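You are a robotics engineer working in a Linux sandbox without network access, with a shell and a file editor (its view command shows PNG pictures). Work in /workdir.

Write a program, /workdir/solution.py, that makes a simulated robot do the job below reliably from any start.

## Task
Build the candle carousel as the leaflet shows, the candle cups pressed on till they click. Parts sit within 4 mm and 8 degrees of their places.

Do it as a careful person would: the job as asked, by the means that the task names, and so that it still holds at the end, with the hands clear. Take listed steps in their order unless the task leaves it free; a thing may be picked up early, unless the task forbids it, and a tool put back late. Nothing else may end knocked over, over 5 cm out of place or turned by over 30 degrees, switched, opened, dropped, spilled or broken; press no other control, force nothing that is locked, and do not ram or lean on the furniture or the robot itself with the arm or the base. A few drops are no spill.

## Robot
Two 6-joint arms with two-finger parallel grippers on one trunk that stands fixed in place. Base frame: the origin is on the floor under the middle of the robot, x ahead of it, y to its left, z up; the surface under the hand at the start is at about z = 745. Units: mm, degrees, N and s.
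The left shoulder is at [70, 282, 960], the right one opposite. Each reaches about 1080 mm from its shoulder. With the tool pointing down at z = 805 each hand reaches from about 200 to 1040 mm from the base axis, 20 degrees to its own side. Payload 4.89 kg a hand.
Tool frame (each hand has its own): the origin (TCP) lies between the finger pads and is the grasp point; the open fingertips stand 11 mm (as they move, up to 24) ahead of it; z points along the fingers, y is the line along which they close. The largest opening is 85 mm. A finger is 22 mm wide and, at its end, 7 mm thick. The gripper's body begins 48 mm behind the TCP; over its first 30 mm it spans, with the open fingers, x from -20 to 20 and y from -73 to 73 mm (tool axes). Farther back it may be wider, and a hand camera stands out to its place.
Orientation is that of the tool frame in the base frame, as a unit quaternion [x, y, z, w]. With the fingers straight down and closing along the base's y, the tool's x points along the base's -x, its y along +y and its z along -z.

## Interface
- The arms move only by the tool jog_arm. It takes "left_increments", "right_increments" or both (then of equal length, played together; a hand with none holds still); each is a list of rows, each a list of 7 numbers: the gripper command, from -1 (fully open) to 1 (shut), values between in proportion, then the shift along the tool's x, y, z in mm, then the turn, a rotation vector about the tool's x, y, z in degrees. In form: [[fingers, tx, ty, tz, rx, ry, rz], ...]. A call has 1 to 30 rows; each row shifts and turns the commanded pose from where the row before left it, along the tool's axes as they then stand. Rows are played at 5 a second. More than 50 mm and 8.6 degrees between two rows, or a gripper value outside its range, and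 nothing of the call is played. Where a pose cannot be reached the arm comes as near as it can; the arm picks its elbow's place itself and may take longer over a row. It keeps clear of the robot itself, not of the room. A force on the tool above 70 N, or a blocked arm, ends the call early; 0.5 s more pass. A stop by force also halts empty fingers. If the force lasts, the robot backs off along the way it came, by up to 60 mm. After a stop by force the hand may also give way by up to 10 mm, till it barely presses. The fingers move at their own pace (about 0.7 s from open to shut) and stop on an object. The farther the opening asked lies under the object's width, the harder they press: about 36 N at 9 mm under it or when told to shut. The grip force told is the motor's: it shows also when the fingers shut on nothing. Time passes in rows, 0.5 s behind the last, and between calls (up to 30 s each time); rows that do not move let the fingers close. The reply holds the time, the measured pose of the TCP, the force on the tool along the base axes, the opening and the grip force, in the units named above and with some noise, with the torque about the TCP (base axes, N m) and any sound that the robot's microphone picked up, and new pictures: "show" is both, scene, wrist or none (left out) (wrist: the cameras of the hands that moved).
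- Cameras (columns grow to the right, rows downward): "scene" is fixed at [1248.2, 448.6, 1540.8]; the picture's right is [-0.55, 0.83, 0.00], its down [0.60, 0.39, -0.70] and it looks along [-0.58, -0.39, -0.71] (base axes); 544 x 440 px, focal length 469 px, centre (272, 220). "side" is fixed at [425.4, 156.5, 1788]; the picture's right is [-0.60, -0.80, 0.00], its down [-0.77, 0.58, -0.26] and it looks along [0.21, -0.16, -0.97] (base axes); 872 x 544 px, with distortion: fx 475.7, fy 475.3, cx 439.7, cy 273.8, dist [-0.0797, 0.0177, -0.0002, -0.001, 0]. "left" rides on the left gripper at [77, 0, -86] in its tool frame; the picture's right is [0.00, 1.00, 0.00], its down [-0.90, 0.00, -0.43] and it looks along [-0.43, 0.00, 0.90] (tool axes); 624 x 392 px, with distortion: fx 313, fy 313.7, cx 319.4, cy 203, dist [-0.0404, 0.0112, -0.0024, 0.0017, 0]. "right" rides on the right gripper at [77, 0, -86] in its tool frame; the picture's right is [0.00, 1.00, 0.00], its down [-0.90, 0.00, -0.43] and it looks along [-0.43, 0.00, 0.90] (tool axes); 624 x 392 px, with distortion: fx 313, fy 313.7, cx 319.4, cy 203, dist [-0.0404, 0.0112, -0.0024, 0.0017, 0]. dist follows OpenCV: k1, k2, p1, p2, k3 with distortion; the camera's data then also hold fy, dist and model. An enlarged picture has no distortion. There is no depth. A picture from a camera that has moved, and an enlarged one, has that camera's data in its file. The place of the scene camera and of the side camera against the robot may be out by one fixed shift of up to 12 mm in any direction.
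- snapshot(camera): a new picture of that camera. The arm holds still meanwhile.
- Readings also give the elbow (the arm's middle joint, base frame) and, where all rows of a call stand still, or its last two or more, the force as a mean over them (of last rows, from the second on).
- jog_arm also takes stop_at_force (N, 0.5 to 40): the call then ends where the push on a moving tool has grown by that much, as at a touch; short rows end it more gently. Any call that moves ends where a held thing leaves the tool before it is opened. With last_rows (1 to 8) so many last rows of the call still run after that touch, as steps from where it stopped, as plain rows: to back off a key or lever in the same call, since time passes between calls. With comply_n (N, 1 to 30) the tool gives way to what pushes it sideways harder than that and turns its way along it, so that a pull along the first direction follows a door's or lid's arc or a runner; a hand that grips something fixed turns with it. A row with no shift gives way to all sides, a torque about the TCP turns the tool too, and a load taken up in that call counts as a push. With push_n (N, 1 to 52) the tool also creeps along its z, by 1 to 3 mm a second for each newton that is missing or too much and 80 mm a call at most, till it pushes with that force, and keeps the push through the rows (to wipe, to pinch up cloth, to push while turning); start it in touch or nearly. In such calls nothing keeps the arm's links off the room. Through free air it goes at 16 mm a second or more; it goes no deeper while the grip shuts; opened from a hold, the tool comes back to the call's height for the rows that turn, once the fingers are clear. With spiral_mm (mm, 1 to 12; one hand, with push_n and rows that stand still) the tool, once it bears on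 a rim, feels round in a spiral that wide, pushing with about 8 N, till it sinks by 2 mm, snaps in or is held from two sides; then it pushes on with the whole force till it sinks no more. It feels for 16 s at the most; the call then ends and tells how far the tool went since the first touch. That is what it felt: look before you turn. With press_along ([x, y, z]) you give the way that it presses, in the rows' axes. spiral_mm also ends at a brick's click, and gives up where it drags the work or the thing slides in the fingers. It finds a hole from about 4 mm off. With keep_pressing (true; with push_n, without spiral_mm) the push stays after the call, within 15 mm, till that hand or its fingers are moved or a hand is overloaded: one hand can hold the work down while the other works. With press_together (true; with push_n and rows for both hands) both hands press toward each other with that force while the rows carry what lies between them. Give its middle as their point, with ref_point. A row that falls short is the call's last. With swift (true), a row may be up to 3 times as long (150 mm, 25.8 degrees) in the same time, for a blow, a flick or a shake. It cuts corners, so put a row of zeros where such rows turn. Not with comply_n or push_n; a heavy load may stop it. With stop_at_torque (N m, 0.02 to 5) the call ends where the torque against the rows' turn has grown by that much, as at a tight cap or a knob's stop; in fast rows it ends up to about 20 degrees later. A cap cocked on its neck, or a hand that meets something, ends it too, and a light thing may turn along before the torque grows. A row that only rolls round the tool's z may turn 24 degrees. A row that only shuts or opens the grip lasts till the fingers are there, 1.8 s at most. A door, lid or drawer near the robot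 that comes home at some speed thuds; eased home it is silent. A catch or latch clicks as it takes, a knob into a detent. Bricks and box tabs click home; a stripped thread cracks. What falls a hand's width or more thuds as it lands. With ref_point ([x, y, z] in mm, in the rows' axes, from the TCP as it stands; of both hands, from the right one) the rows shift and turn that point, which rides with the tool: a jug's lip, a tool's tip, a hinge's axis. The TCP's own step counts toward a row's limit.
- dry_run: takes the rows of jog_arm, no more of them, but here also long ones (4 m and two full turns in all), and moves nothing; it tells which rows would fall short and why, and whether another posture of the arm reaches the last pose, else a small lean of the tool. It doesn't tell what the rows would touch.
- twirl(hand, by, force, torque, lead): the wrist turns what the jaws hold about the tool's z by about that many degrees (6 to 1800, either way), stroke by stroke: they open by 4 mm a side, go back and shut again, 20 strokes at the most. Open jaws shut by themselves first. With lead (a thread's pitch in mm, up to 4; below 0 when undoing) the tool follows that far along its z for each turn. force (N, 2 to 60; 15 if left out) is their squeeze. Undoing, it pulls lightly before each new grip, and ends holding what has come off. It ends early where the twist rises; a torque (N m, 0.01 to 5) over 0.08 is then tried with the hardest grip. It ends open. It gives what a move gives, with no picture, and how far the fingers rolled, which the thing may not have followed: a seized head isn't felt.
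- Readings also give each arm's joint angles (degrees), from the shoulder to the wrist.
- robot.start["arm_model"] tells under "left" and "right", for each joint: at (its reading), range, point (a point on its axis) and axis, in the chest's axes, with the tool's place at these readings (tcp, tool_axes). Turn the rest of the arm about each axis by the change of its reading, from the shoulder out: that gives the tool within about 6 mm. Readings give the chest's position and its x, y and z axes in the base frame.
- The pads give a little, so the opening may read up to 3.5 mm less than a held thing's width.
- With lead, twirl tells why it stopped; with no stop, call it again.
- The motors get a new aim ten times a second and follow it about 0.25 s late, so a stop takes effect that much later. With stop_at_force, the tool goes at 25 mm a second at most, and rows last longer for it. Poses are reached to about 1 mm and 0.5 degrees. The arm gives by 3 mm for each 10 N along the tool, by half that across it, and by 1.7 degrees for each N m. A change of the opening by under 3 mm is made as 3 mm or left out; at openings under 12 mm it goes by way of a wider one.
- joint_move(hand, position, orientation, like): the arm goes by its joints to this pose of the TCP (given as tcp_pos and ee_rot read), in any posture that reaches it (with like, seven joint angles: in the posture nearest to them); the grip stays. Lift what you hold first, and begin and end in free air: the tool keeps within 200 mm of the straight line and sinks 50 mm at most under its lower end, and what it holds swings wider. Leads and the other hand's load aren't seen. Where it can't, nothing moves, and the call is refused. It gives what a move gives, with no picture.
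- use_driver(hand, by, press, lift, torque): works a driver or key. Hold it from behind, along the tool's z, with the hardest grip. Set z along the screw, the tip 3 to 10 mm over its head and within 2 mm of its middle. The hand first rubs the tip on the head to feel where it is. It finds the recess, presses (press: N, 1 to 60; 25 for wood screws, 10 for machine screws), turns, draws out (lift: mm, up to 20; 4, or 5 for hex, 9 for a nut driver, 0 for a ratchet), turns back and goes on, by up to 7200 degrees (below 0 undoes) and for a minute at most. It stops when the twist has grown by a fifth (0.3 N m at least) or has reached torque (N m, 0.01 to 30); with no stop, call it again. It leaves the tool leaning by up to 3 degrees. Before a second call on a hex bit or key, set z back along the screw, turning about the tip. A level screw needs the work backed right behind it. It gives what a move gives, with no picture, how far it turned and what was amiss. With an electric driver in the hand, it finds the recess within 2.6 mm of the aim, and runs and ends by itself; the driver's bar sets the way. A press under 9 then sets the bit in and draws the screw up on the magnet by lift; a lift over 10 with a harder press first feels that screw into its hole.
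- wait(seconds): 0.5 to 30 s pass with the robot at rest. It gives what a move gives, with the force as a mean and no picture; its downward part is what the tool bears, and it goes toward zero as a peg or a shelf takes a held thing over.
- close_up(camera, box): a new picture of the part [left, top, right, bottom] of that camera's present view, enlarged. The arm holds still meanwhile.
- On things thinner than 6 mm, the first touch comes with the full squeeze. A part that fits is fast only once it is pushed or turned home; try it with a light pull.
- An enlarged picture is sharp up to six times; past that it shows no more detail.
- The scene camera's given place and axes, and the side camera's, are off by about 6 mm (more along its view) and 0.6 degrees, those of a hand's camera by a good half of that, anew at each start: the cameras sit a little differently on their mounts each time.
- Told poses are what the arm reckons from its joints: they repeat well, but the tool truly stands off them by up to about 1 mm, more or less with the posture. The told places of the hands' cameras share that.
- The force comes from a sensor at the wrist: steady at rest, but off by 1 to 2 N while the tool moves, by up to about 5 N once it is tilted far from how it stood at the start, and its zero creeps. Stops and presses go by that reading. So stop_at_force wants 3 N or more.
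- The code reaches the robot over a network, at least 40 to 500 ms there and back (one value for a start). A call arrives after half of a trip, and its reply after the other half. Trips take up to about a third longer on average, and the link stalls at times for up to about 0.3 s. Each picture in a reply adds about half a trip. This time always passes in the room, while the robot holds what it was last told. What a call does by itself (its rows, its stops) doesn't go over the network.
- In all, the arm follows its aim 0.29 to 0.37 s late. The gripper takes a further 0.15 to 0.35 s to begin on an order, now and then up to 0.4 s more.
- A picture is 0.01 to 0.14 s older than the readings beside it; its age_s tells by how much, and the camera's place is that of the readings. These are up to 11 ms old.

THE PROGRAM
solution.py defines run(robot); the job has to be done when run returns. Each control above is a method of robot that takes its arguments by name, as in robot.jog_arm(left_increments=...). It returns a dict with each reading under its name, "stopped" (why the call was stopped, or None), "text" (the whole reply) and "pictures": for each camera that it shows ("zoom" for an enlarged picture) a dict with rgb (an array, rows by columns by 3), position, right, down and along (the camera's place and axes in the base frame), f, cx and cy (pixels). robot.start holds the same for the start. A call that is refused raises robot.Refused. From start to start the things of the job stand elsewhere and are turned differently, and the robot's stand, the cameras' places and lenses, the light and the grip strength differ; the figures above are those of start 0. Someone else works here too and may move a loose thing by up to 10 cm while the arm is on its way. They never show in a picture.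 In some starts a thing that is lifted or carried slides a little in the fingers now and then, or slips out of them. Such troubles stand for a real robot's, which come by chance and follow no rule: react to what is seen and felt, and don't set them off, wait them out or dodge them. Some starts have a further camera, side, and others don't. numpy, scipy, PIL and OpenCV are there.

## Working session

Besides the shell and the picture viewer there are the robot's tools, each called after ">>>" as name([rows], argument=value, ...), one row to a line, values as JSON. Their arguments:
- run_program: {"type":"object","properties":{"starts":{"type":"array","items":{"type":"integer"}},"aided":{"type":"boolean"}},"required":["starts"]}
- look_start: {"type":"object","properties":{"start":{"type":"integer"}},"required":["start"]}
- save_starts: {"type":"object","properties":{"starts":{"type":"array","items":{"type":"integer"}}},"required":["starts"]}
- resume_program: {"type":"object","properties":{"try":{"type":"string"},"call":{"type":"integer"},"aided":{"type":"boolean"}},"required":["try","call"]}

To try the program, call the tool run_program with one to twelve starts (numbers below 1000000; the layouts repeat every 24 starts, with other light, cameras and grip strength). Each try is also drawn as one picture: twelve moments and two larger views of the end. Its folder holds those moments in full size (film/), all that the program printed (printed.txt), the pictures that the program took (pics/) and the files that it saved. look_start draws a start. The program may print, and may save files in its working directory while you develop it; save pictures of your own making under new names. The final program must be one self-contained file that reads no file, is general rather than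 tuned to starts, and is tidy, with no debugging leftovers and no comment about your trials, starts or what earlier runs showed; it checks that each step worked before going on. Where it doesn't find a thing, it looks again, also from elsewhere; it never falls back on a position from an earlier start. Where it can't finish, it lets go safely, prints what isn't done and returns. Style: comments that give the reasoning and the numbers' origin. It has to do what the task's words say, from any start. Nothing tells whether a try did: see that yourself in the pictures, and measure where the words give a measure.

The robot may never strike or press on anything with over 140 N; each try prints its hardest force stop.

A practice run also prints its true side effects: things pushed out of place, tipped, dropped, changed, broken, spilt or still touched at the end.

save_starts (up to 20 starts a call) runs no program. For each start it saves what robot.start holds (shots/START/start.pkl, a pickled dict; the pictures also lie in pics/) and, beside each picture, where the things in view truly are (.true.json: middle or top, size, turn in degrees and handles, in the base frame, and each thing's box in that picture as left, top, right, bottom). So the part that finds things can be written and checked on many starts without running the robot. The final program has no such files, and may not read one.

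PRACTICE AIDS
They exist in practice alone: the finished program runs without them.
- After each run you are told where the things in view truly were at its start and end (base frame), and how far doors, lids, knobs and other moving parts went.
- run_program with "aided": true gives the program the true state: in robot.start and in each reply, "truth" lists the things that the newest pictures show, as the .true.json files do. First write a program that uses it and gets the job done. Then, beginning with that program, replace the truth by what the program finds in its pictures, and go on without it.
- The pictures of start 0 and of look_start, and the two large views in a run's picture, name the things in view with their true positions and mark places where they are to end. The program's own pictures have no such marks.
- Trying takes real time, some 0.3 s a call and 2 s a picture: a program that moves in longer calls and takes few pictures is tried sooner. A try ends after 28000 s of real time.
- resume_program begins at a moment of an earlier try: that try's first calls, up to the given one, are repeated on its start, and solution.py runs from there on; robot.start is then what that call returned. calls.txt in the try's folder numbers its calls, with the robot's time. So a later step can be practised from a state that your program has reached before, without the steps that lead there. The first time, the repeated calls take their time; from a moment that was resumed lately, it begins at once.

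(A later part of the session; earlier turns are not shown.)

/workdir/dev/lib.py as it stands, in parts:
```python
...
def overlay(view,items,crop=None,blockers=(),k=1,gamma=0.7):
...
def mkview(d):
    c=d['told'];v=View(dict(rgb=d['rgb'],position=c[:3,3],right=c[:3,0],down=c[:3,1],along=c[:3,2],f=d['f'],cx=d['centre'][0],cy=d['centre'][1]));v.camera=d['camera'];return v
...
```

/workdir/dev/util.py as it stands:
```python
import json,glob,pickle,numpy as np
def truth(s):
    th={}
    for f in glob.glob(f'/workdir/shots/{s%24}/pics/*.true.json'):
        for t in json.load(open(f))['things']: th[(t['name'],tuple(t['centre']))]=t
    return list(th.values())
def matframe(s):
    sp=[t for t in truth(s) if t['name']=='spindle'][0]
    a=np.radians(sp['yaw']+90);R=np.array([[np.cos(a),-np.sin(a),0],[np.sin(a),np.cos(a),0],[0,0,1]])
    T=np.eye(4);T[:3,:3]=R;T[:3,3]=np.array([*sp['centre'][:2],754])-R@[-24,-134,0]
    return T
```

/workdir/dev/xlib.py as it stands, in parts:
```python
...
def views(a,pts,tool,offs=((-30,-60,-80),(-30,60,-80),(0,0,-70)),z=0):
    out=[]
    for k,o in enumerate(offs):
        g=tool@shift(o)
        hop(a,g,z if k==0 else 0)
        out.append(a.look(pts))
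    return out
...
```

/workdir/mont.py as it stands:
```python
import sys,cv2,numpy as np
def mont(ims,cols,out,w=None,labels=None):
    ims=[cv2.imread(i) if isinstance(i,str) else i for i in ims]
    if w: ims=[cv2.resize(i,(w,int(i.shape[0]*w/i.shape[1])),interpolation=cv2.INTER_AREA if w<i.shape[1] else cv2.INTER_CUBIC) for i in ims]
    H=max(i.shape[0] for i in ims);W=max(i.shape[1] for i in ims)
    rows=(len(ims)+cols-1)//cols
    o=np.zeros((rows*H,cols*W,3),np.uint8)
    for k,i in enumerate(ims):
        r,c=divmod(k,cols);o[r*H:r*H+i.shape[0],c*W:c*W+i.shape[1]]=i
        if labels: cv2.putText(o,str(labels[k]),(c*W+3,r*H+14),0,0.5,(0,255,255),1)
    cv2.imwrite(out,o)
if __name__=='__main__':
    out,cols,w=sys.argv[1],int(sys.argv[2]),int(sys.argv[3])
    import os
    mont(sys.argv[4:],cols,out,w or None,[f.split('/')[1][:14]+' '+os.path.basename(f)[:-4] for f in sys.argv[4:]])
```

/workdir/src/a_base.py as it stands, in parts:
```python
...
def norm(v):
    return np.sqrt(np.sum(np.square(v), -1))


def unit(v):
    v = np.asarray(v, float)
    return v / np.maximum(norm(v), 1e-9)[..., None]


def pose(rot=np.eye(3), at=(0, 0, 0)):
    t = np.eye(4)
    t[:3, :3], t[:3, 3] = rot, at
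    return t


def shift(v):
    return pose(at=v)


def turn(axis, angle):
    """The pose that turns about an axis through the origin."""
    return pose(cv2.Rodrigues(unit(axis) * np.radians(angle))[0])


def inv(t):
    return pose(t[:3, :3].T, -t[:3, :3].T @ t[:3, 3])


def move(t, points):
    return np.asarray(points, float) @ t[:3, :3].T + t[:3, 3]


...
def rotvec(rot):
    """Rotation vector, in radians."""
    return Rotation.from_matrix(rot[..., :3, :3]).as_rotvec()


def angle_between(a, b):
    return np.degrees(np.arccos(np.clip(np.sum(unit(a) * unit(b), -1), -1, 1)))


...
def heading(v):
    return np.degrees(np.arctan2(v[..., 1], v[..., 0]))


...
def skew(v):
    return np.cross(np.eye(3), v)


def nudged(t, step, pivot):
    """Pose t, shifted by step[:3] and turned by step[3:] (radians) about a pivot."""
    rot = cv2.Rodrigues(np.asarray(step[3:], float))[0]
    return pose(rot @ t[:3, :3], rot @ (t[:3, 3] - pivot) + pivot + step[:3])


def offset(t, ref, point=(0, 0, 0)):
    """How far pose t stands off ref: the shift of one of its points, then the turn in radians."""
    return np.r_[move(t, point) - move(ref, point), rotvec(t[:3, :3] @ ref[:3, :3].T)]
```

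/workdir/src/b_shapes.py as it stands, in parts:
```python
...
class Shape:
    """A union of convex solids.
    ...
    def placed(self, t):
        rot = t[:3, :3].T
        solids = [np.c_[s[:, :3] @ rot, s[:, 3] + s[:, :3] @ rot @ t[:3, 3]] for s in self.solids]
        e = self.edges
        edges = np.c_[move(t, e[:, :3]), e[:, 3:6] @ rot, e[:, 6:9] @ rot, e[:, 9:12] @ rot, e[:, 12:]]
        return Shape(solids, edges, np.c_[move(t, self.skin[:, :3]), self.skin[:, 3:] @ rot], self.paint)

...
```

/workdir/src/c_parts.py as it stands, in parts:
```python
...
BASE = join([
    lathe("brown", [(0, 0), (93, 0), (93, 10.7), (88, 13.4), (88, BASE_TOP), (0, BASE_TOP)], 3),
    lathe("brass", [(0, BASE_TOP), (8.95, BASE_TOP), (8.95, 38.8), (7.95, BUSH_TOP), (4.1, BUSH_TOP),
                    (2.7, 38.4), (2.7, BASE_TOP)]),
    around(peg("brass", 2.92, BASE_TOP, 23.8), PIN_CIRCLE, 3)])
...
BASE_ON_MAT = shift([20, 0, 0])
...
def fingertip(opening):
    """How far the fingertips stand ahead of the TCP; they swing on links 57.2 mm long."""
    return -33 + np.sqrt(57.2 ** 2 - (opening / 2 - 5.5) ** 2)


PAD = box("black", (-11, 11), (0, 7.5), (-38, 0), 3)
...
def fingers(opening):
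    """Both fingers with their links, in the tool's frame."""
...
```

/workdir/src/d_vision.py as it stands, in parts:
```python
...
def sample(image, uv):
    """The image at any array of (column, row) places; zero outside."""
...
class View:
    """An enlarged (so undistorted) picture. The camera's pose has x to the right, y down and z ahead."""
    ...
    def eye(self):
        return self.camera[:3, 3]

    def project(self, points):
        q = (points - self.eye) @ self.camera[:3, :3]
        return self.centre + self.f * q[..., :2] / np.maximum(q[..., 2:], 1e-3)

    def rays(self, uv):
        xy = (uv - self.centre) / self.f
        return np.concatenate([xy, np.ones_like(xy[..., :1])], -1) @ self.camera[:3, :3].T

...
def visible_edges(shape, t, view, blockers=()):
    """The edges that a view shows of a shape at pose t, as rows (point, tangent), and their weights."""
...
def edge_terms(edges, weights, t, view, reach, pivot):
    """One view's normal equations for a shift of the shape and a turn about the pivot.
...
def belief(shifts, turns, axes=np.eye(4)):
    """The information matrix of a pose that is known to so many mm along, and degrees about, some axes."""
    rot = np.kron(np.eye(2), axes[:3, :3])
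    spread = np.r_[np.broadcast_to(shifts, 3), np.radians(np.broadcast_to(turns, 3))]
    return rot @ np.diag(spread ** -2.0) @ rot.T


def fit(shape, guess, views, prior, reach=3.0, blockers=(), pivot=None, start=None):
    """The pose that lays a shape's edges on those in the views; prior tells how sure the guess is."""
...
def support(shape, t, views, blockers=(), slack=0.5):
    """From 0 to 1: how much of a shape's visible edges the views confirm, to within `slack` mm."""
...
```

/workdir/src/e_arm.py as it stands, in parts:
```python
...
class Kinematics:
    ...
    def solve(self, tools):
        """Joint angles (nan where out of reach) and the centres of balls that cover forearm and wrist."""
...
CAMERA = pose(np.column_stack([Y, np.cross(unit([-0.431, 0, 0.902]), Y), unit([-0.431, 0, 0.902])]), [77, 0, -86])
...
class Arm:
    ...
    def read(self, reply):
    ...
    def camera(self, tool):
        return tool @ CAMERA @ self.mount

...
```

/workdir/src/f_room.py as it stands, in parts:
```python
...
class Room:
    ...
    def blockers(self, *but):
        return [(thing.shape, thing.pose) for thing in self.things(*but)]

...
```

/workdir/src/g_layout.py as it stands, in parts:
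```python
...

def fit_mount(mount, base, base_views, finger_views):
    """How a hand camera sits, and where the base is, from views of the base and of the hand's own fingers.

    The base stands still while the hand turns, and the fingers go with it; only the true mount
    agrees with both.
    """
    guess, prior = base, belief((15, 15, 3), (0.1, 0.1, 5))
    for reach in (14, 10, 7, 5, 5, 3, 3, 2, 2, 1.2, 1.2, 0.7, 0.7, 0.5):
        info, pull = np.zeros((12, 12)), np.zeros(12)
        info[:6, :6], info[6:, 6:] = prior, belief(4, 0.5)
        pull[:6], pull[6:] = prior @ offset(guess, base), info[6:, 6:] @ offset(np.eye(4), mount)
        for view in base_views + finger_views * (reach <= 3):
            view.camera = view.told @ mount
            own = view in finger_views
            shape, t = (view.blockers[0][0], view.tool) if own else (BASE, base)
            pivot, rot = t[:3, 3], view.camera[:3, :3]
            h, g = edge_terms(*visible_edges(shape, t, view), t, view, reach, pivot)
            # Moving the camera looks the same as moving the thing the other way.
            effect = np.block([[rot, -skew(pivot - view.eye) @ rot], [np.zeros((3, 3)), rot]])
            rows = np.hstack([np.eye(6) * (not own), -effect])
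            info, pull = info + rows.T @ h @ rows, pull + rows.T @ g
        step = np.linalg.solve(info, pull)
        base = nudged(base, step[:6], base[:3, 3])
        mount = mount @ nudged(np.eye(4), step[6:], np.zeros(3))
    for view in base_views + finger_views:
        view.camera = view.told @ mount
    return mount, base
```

```bash
cd /workdir && grep -hE "mount|STOP|no route" runs/012_*/log.txt | cut -c1-170; cat >> dev/lib.py <<'E'
def unpack(x):
    if isinstance(x,dict) and 'rgb' in x:
        v=mkview(x);v.tool=x['tool'];v.blockers=[(fingers(round(x.get('opening',0))),v.tool)] if v.tool is not None else [];return v
    if isinstance(x,list): return [unpack(y) for y in x]
    return x
def load(run): return {k:unpack(v) for k,v in pickle.load(open(glob.glob(f'/workdir/runs/*{run}/dump.pkl')[-1],'rb')).items()}
E
cd dev && cat > t1.py <<'E'
from lib import *
D=load(sys.argv[1]);ims=[]
vs,own,m,b=D['cal','left']
ims=[overlay(v,[(BASE,b)]) for v in vs[:4]]
for v in own: f=v.blockers[0][0];v.blockers=[];ims.append(overlay(v,[(f,v.tool)]))
ims+=[overlay(v,[]) for v in D['leaf']]
for t in D['tiles'][:3]+D['tiles'][9:]: ims.append(overlay(t[0],[]))
mont(ims,3,'/workdir/tmp/a.png',624)
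E
python3 t1.py start96
```

```text
no route left [ 423.28  350.3  1080.  ] [ 17.03 179.19   0.  ]
no route left [ 423.28  350.3  1020.  ] [ 17.03 179.19   0.  ]
no route left [ 403.64  283.1  1080.  ] [ 33.91 176.78   0.  ]
no route left [ 403.64  283.1  1020.  ] [ 33.91 176.78   0.  ]
mount left [-1.54  2.06  1.46] [-0.1   0.09 -0.45] base [ 810.91 -110.23  753.79] [ 0.01 -0.08  0.  ] sup 0.80 0.4
no route left [714.41 200.1  976.9 ] [ 54.29 171.62   0.  ]
no route left [ 514.24  293.05 1010.44] [ 20.65 148.76  -5.53]
no route left [ 423.28  350.3  1080.  ] [ 17.03 179.19   0.  ]
no route left [ 423.28  350.3  1020.  ] [ 17.03 179.19   0.  ]
no route left [ 403.64  283.1  1080.  ] [ 33.91 176.78   0.  ]
no route left [ 403.64  283.1  1020.  ] [ 33.91 176.78   0.  ]
mount right [ 1.8  -1.57  2.7 ] [-1.06  0.05 -0.02] base [ 811.06 -110.37  753.37] [ 0.03 -0.1   0.15] sup 0.82 0.4
mount right [ 2.35 -5.58 -5.8 ] [-0.47  0.26  0.03] base [ 637.16 -510.42  754.5 ] [ -0.05  -0.01 -44.8 ] sup 0.80 0.4
mount left [-0.34 -3.05 -2.98] [-0.37  0.28  0.01] base [809.14 -10.77 753.91] [-0.02  0.03  0.04] sup 0.80 0.5
mount right [ 0.91 -0.55  0.4 ] [-0.53  0.02 -0.39] base [810.02  -9.89 753.36] [ 0.    0.02 -0.04] sup 0.81 0.4
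```

View /workdir/tmp/a.png

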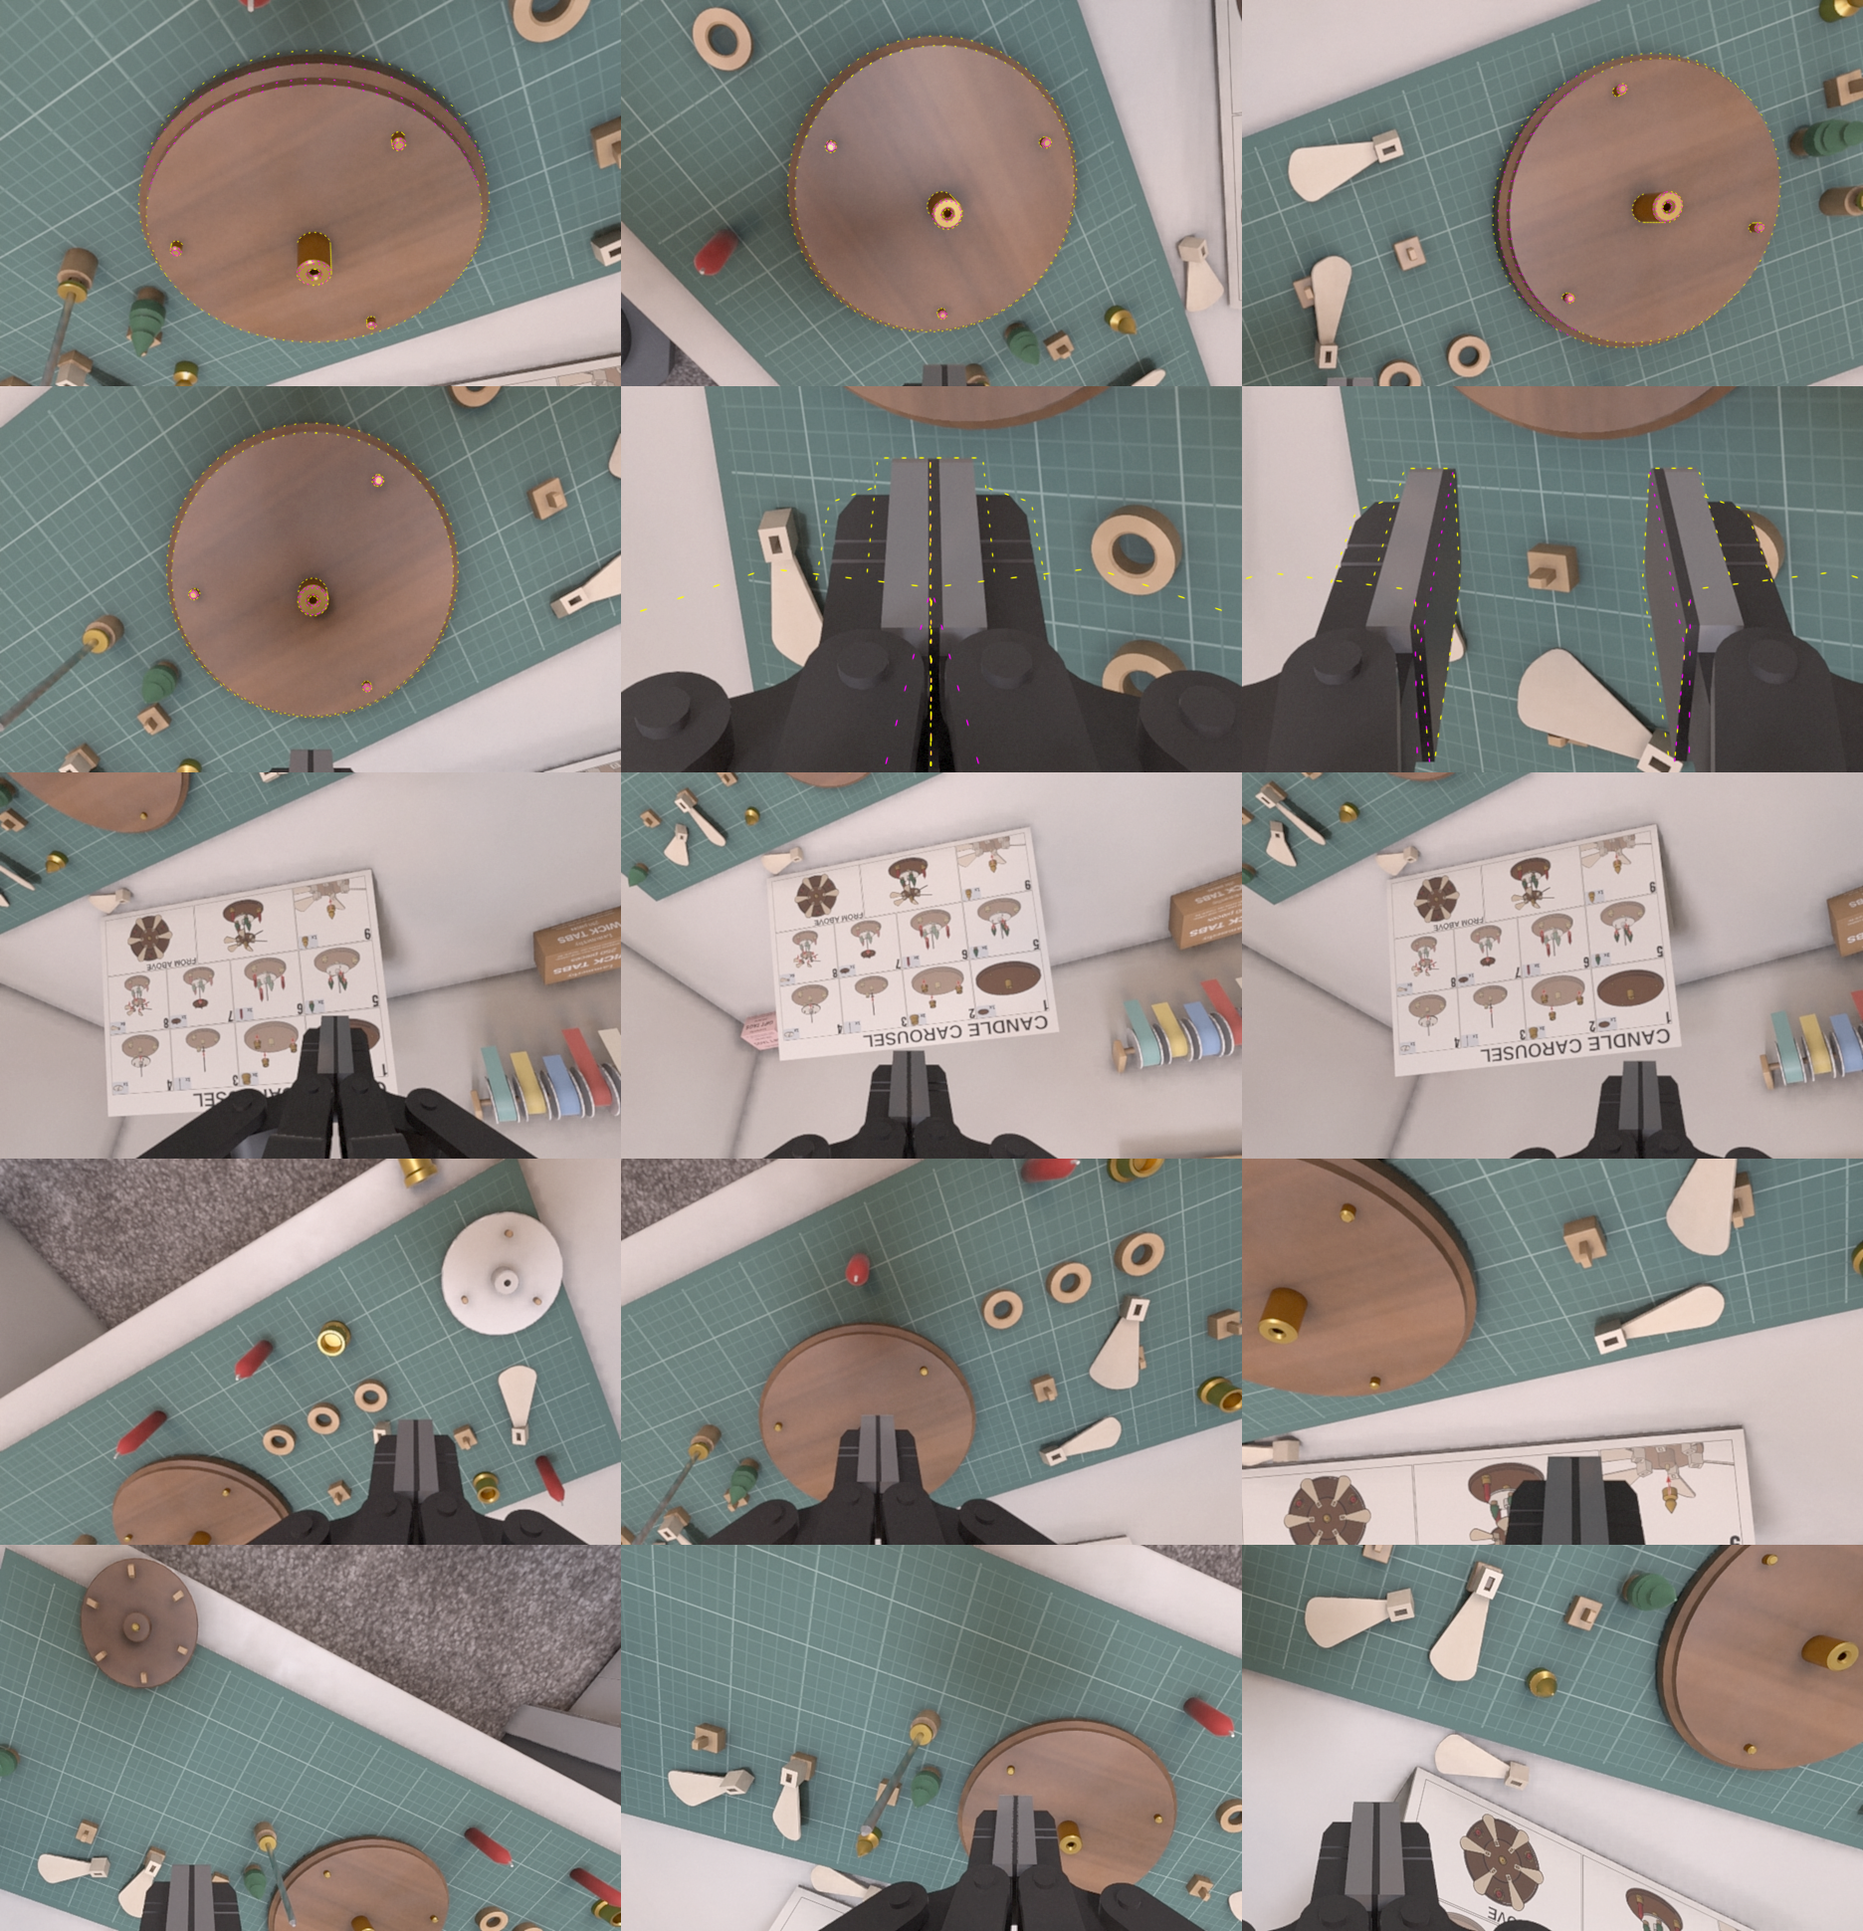

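```bash
cd /workdir/dev && cat > t2.py <<'E'
from lib import *
def pads(w):
    p=PAD.placed(shift([0,w/2,fingertip(w)]));return p+p.placed(turn(Z,180))
for r in ('start96','start100','start102'):
    D=load(r)
    for h in ('left','right'):
        if ('cal',h) not in D: continue
        vs,own,m,b=D['cal',h];b0=D['mat']@BASE_ON_MAT
        m1,b1=fit_mount(np.eye(4),b0,vs,[])
        v=own[1];w=round(v.blockers[0][0].high[1]*0+30)
        raw=pickle.load(open(glob.glob(f'/workdir/runs/*{r}/dump.pkl')[-1],'rb'))['cal',h][1][1]['opening']
        v.camera=v.told@m1;v.blockers=[]
        S=pads(raw);S=Shape(S.solids,S.edges[S.edges[:,2]>-2],S.skin,S.paint)
        t=fit(S,v.tool,[v],belief(3,.01),2)
        print(r,h,len(vs),'w',raw,m1[:3,3],np.degrees(rotvec(m1)),'z %.2f'%b1[2,3],'pads off',(inv(v.tool)@t)[:3,3],'%.2f'%support(S,t,[v]))
        for k in range(len(vs)):
            m2,b2=fit_mount(np.eye(4),b0,vs[:k]+vs[k+1:],[]);p=move(inv(CAMERA),[0,0,20])
            print('      drop',k,move(CAMERA@m2,p)-move(CAMERA@m1,p))
E
python3 t2.py
```

```text
start96 left 6 w 30.0 [-0.11 -0.22 -2.9 ] [ 0.1   0.24 -0.  ] z 754.22 pads off [-2.73  0.46  0.97] 0.78
      drop 0 [-0.22 -0.14 -0.3 ]
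      drop 1 [ 0.09  0.08 -0.1 ]
      drop 2 [ 0.17 -0.01  0.1 ]
      drop 3 [-0.04  0.06 -0.01]
      drop 4 [0.06 0.09 0.16]
      drop 5 [ 0.18 -0.09  0.36]
start96 right 6 w 30.0 [0.47 2.2  0.16] [-0.08  0.09 -0.35] z 753.93 pads off [-2.48 -0.02  0.48] 0.73
      drop 0 [-0.05 -0.04 -0.55]
      drop 1 [-0.03 -0.05  0.07]
      drop 2 [ 0.01  0.08 -0.03]
      drop 3 [0.03 0.06 0.2 ]
      drop 4 [ 0.09  0.   -0.2 ]
      drop 5 [0.16 0.01 0.38]
start100 left 6 w 30.1 [-1.59  4.32  0.82] [ 0.23  0.09 -0.41] z 754.63 pads off [-2.25  0.33  0.19] 0.79
      drop 0 [ 0.18 -0.11 -0.  ]
      drop 1 [-0.06  0.03 -0.09]
      drop 2 [-0.05  0.66  0.42]
      drop 3 [-0.16 -0.74  0.7 ]
      drop 4 [ 0.04 -0.09 -0.35]
      drop 5 [0.02 0.1  0.07]
start100 right 6 w 30.1 [2.33 1.66 2.81] [-0.51 -0.1   0.18] z 753.72 pads off [-3.   -0.22  0.99] 0.81
      drop 0 [-0.15 -0.    0.05]
      drop 1 [-0.02 -0.05  0.12]
      drop 2 [ 0.   -0.17  0.14]
      drop 3 [ 0.02  0.08 -0.05]
      drop 4 [ 0.09  0.07 -0.23]
      drop 5 [-0.2   0.02 -0.18]
start102 right 6 w 30.1 [ 3.23 -2.21 -5.41] [0.11 0.05 0.24] z 754.64 pads off [-3.01  0.04  1.11] 0.81
      drop 0 [0.02 0.12 0.09]
      drop 1 [-0.01 -0.11 -0.03]
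      drop 2 [-0.01 -0.32  0.13]
      drop 3 [0.05 0.11 0.41]
      drop 4 [-0.07  0.06 -0.12]
      drop 5 [-0.16  0.01 -0.02]
```

```bash
cd /workdir/dev && cat > t3.py <<'E'
from lib import *
for s in (0,1,2,3,4,6,24,25,48,50):
    st=pickle.load(open(f'/workdir/shots/{s}/start.pkl','rb'))
    for h in ('left','right'):
        t=pose(Rotation.from_quat(st[h+'_ee_rot']).as_matrix(),st[h+'_tcp_pos']);v=View(st['pictures'][h])
        print(s,h,offset(inv(t)@v.told,CAMERA)*[1,1,1,57.3,57.3,57.3],st['pictures'][h]['f'],end=' | ')
    print()
def pads(w):
    p=PAD.placed(shift([0,w/2,fingertip(w)]));return p+p.placed(turn(Z,180))
ims=[]
for r in ('start96','start102'):
    D=load(r);vs,own,m,b=D['cal','right'];m1,b1=fit_mount(np.eye(4),D['mat']@BASE_ON_MAT,vs,[])
    for v,w in zip(own,(0,30)):
        v.camera=v.told@m1;v.blockers=[];ims.append(overlay(v,[(pads(w),v.tool)],k=1.5,gamma=.5))
mont(ims,2,'/workdir/tmp/a.png')
E
python3 t3.py
```

```text
0 left [-0.4   0.57  0.1   0.04 -0.04 -0.03] 313.0 | 0 right [ 0.   -0.3   0.3   0.02  0.02 -0.01] 313.0 | 
1 left [ 0.2   0.4  -0.3   0.05  0.12  0.  ] 313.0 | 1 right [-0.3  -0.2   0.4   0.04  0.11 -0.02] 313.0 | 
2 left [-0.47 -0.7  -0.45 -0.07  0.06  0.03] 313.0 | 2 right [-0.2   0.3   0.8  -0.03 -0.   -0.05] 313.0 | 
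3 left [-0.3  -0.5  -0.3   0.05 -0.02 -0.08] 313.0 | 3 right [ 0.13  0.12  0.44  0.02 -0.02 -0.15] 313.0 | 
4 left [-0.4  -0.3  -0.2  -0.01 -0.05  0.09] 313.0 | 4 right [-0.    0.15  0.6   0.04 -0.06  0.18] 313.0 | 
6 left [-0.43  0.05 -0.05  0.02  0.01  0.09] 313.0 | 6 right [-0.2   0.11  0.4   0.06  0.08  0.11] 313.0 | 
24 left [-0.5   0.05 -0.4   0.05  0.14  0.01] 313.0 | 24 right [-0.2   0.    0.5   0.03  0.16 -0.06] 313.0 | 
25 left [-0.57  0.18 -0.35  0.    0.08  0.01] 313.0 | 25 right [-1.3   0.1   3.7   0.05  0.03 -0.03] 313.0 | 
48 left [-0.1   0.5  -0.3   0.11  0.08 -0.01] 313.0 | 48 right [-0.5  -0.33  0.3   0.16  0.08 -0.12] 313.0 | 
50 left [ 0.2  -0.4  -0.2   0.09  0.06 -0.03] 313.0 | 50 right [-0.27  0.3   0.45  0.01  0.1  -0.01] 313.0 | 
```

View /workdir/tmp/a.png

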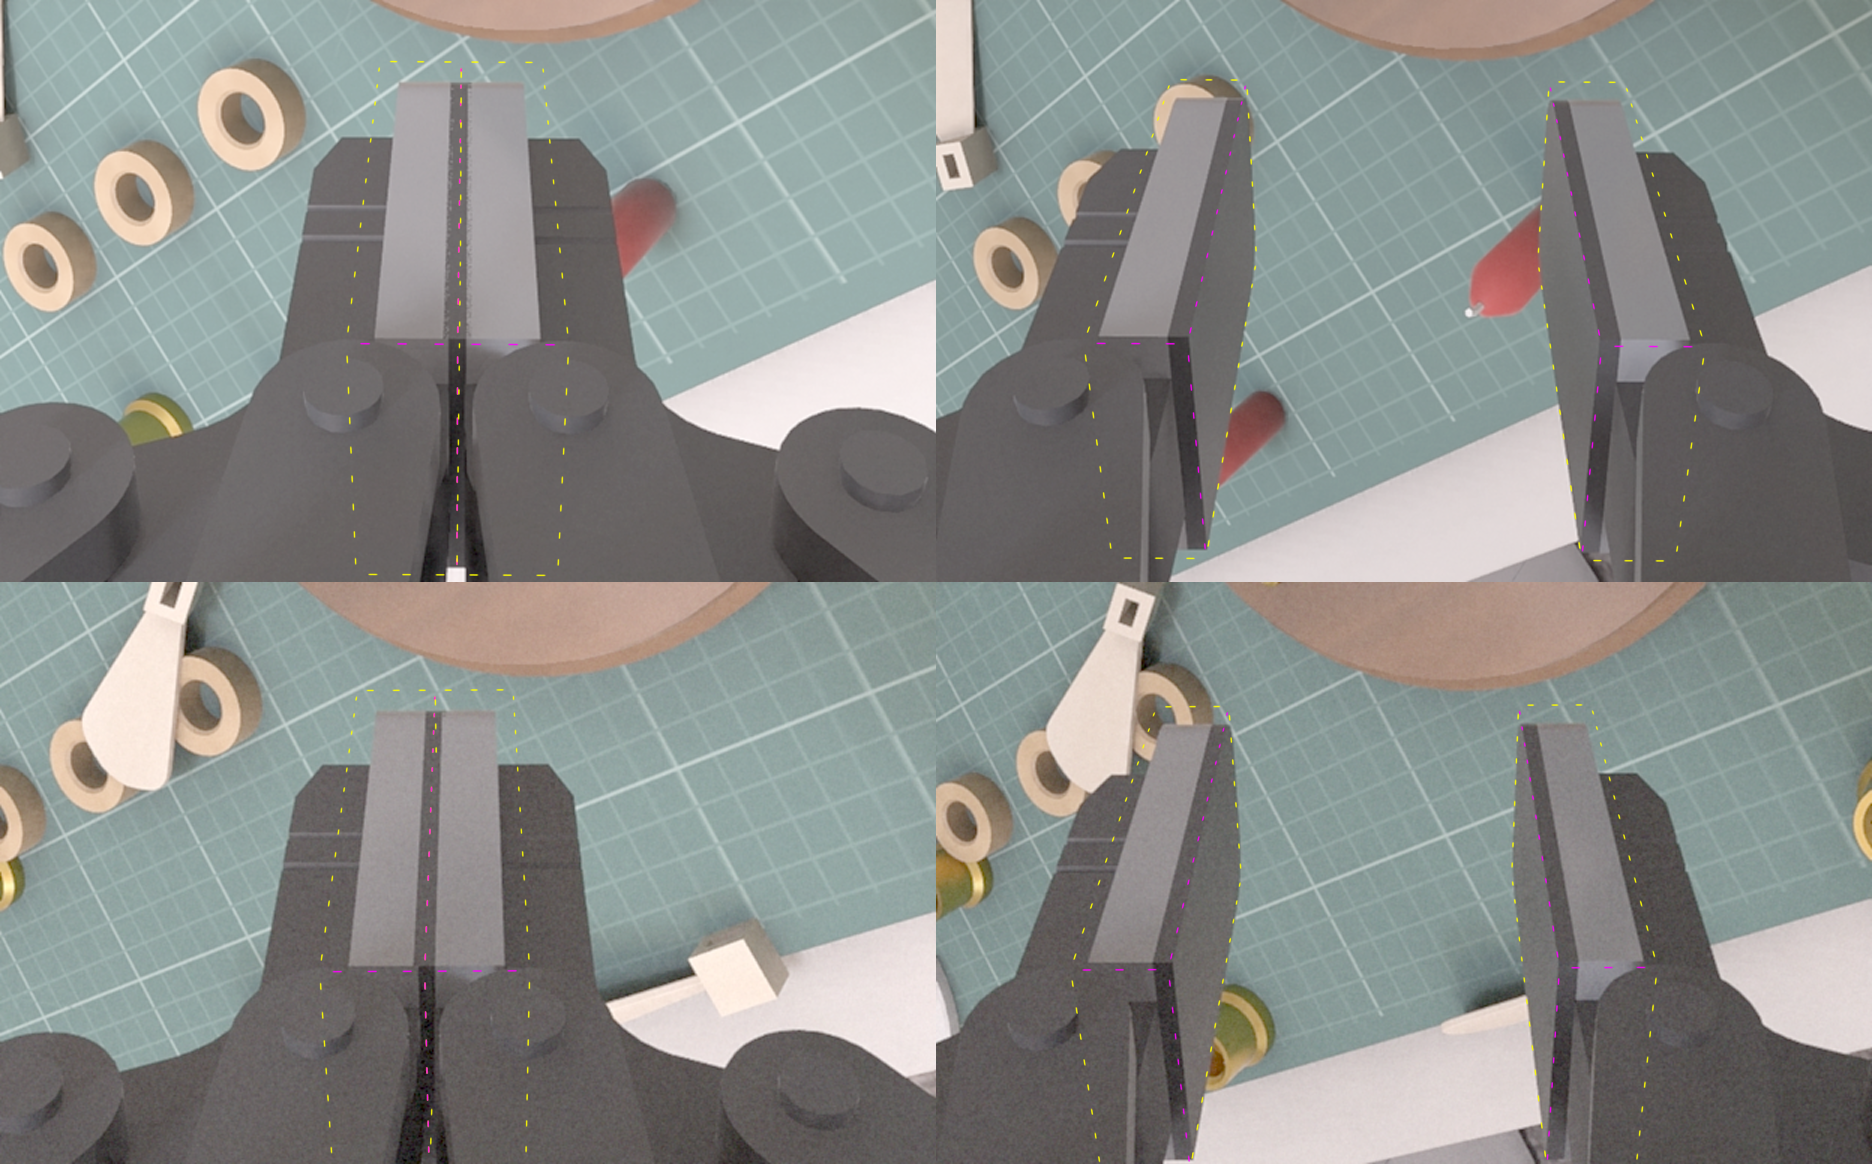

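```bash
cd /workdir && python3 - <<'E'
p='src/g_layout.py';s=open(p).read()
i=s.index('def fit_mount')
s=s[:i]+'''def fit_mount(base, views):
    """How a hand camera sits on its mount, and where the base is, from views of the base.

    The base stands still while the hand turns about it, so only the true mount agrees with all views.
    """
    guess, prior, mount = base, belief((15, 15, 3), (0.1, 0.1, 5)), np.eye(4)
    for reach in (18, 14, 10, 7, 5, 5, 3, 3, 2, 2, 1.2, 1.2, 0.7, 0.7, 0.5):
        info, pull = np.zeros((12, 12)), np.zeros(12)
        info[:6, :6], info[6:, 6:] = prior, belief(4, 0.5)
        pull[:6], pull[6:] = prior @ offset(guess, base), info[6:, 6:] @ offset(np.eye(4), mount)
        for view in views:
            pivot, rot = base[:3, 3], view.camera[:3, :3]
            h, g = edge_terms(*visible_edges(BASE, base, view), base, view, reach, pivot)
            # Moving the camera looks the same as moving the base the other way.
            effect = np.block([[rot, -skew(pivot - view.eye) @ rot], [np.zeros((3, 3)), rot]])
            rows = np.hstack([np.eye(6), -effect])
            info, pull = info + rows.T @ h @ rows, pull + rows.T @ g
        step = np.linalg.solve(info, pull)
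        base = nudged(base, step[:6], base[:3, 3])
        mount = mount @ nudged(np.eye(4), step[6:], np.zeros(3))
        for view in views:
            view.camera = view.told @ mount
    return mount, base


def stereo_points(a, b):
    """Where the features that two views share lie in space."""
    sift = cv2.SIFT_create(contrastThreshold=0.02)
    (spots_a, looks_a), (spots_b, looks_b) = (sift.detectAndCompute(cv2.cvtColor(v.rgb, cv2.COLOR_RGB2GRAY), None)
                                              for v in (a, b))
    if min(len(spots_a), len(spots_b)) < 2:
        return np.zeros((0, 3))
    pairs = np.array([(spots_a[m.queryIdx].pt, spots_b[m.trainIdx].pt)
                      for m, second in cv2.BFMatcher().knnMatch(looks_a, looks_b, k=2)
                      if m.distance < 0.8 * second.distance]).reshape(-1, 2, 2)
    u, v = a.rays(pairs[:, 0]), b.rays(pairs[:, 1])
    square = np.cross(u, v)
    depth = np.sum(np.cross(b.eye - a.eye, v) * square, 1) / np.maximum(norm(square) ** 2, 1e-9)
    meet = np.abs(unit(square) @ (b.eye - a.eye)) < 1.5
    return (a.eye + depth[:, None] * u)[meet & (depth > 0)]
'''
open(p,'w').write(s)
E
cd dev && cat >> lib.py <<'E'
def recal(D):
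    for h in ('left','right'):
        if ('cal',h) in D:
            vs,own,m,b=D['cal',h]
            for v in vs: v.camera=v.told
            m1,b1=fit_mount(D['mat']@BASE_ON_MAT,vs)
            for v in D['leaf']+sum(D['tiles'],[]):
                if np.allclose(v.told@m,v.camera,atol=1e-6): v.camera=v.told@m1
            D['cal',h]=(vs,own,m1,b1);D['base']=b1
    return D
E
cat > t4.py <<'E'
from lib import *
ims=[]
for r,s in (('start96',0),('start100',4),('start102',6)):
    D=recal(load(r));T=matframe(s);L=D['leaf']
    P=np.vstack([stereo_points(a,b) for a,b in itertools.combinations(L,2)]);P=move(inv(T),P)
    P=P[(P[:,0]>150)&(P[:,0]<520)&(P[:,2]>15)&(np.abs(P[:,1])<400)]
    k=np.ones(len(P),bool)
    for tol in (30,15,8,4,3,3):
        c=P[k].mean(0);n=np.linalg.svd(P[k]-c)[2][2];n*=np.sign(n[2]);k=np.abs((P-c)@n)<tol
    side=unit(np.cross(n,Z));up=np.cross(side,n);foot=c+up*(-9-c[2])/up[2]
    print(len(P),k.sum(),n,'lean from flat %.1f'%angle_between(n,Z),'yaw %.1f'%heading(-n),foot,np.ptp((P[k]-c)@side),((P[k]-foot)@up).max())
    v=L[1];g=np.stack(np.meshgrid(np.arange(280,-280,-.6),np.arange(340,-30,-.6)),-1)
    W=move(T,foot+g[...,:1]*side+g[...,1:]*up);im=np.ascontiguousarray(sample(v.rgb,v.project(W))[...,::-1])
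    for a in range(-250,251,50): cv2.putText(im,str(a),(int((280-a)/.6),600),0,.4,(0,0,255));cv2.line(im,(int((280-a)/.6),560),(int((280-a)/.6),616),(0,0,255))
    for a in range(0,331,50): cv2.putText(im,str(a),(0,int((340-a)/.6)),0,.4,(0,0,255));cv2.line(im,(0,int((340-a)/.6)),(80,int((340-a)/.6)),(0,0,255))
    ims.append(im)
mont(ims,2,'/workdir/tmp/a.png')
E
python3 t4.py
```

```text
861 818 [-0.85  0.17  0.5 ] lean from flat 60.0 yaw -11.0 [226.96   1.69  -9.  ] 411.1239622135596 307.5563530054414
330 301 [-0.86 -0.13  0.5 ] lean from flat 60.3 yaw 8.6 [193.04  59.09  -9.  ] 386.6545261509026 302.12352979933974
424 402 [-0.87  0.01  0.5 ] lean from flat 60.2 yaw -0.4 [184.38   8.65  -9.  ] 402.81510769907084 307.82268219434593
```

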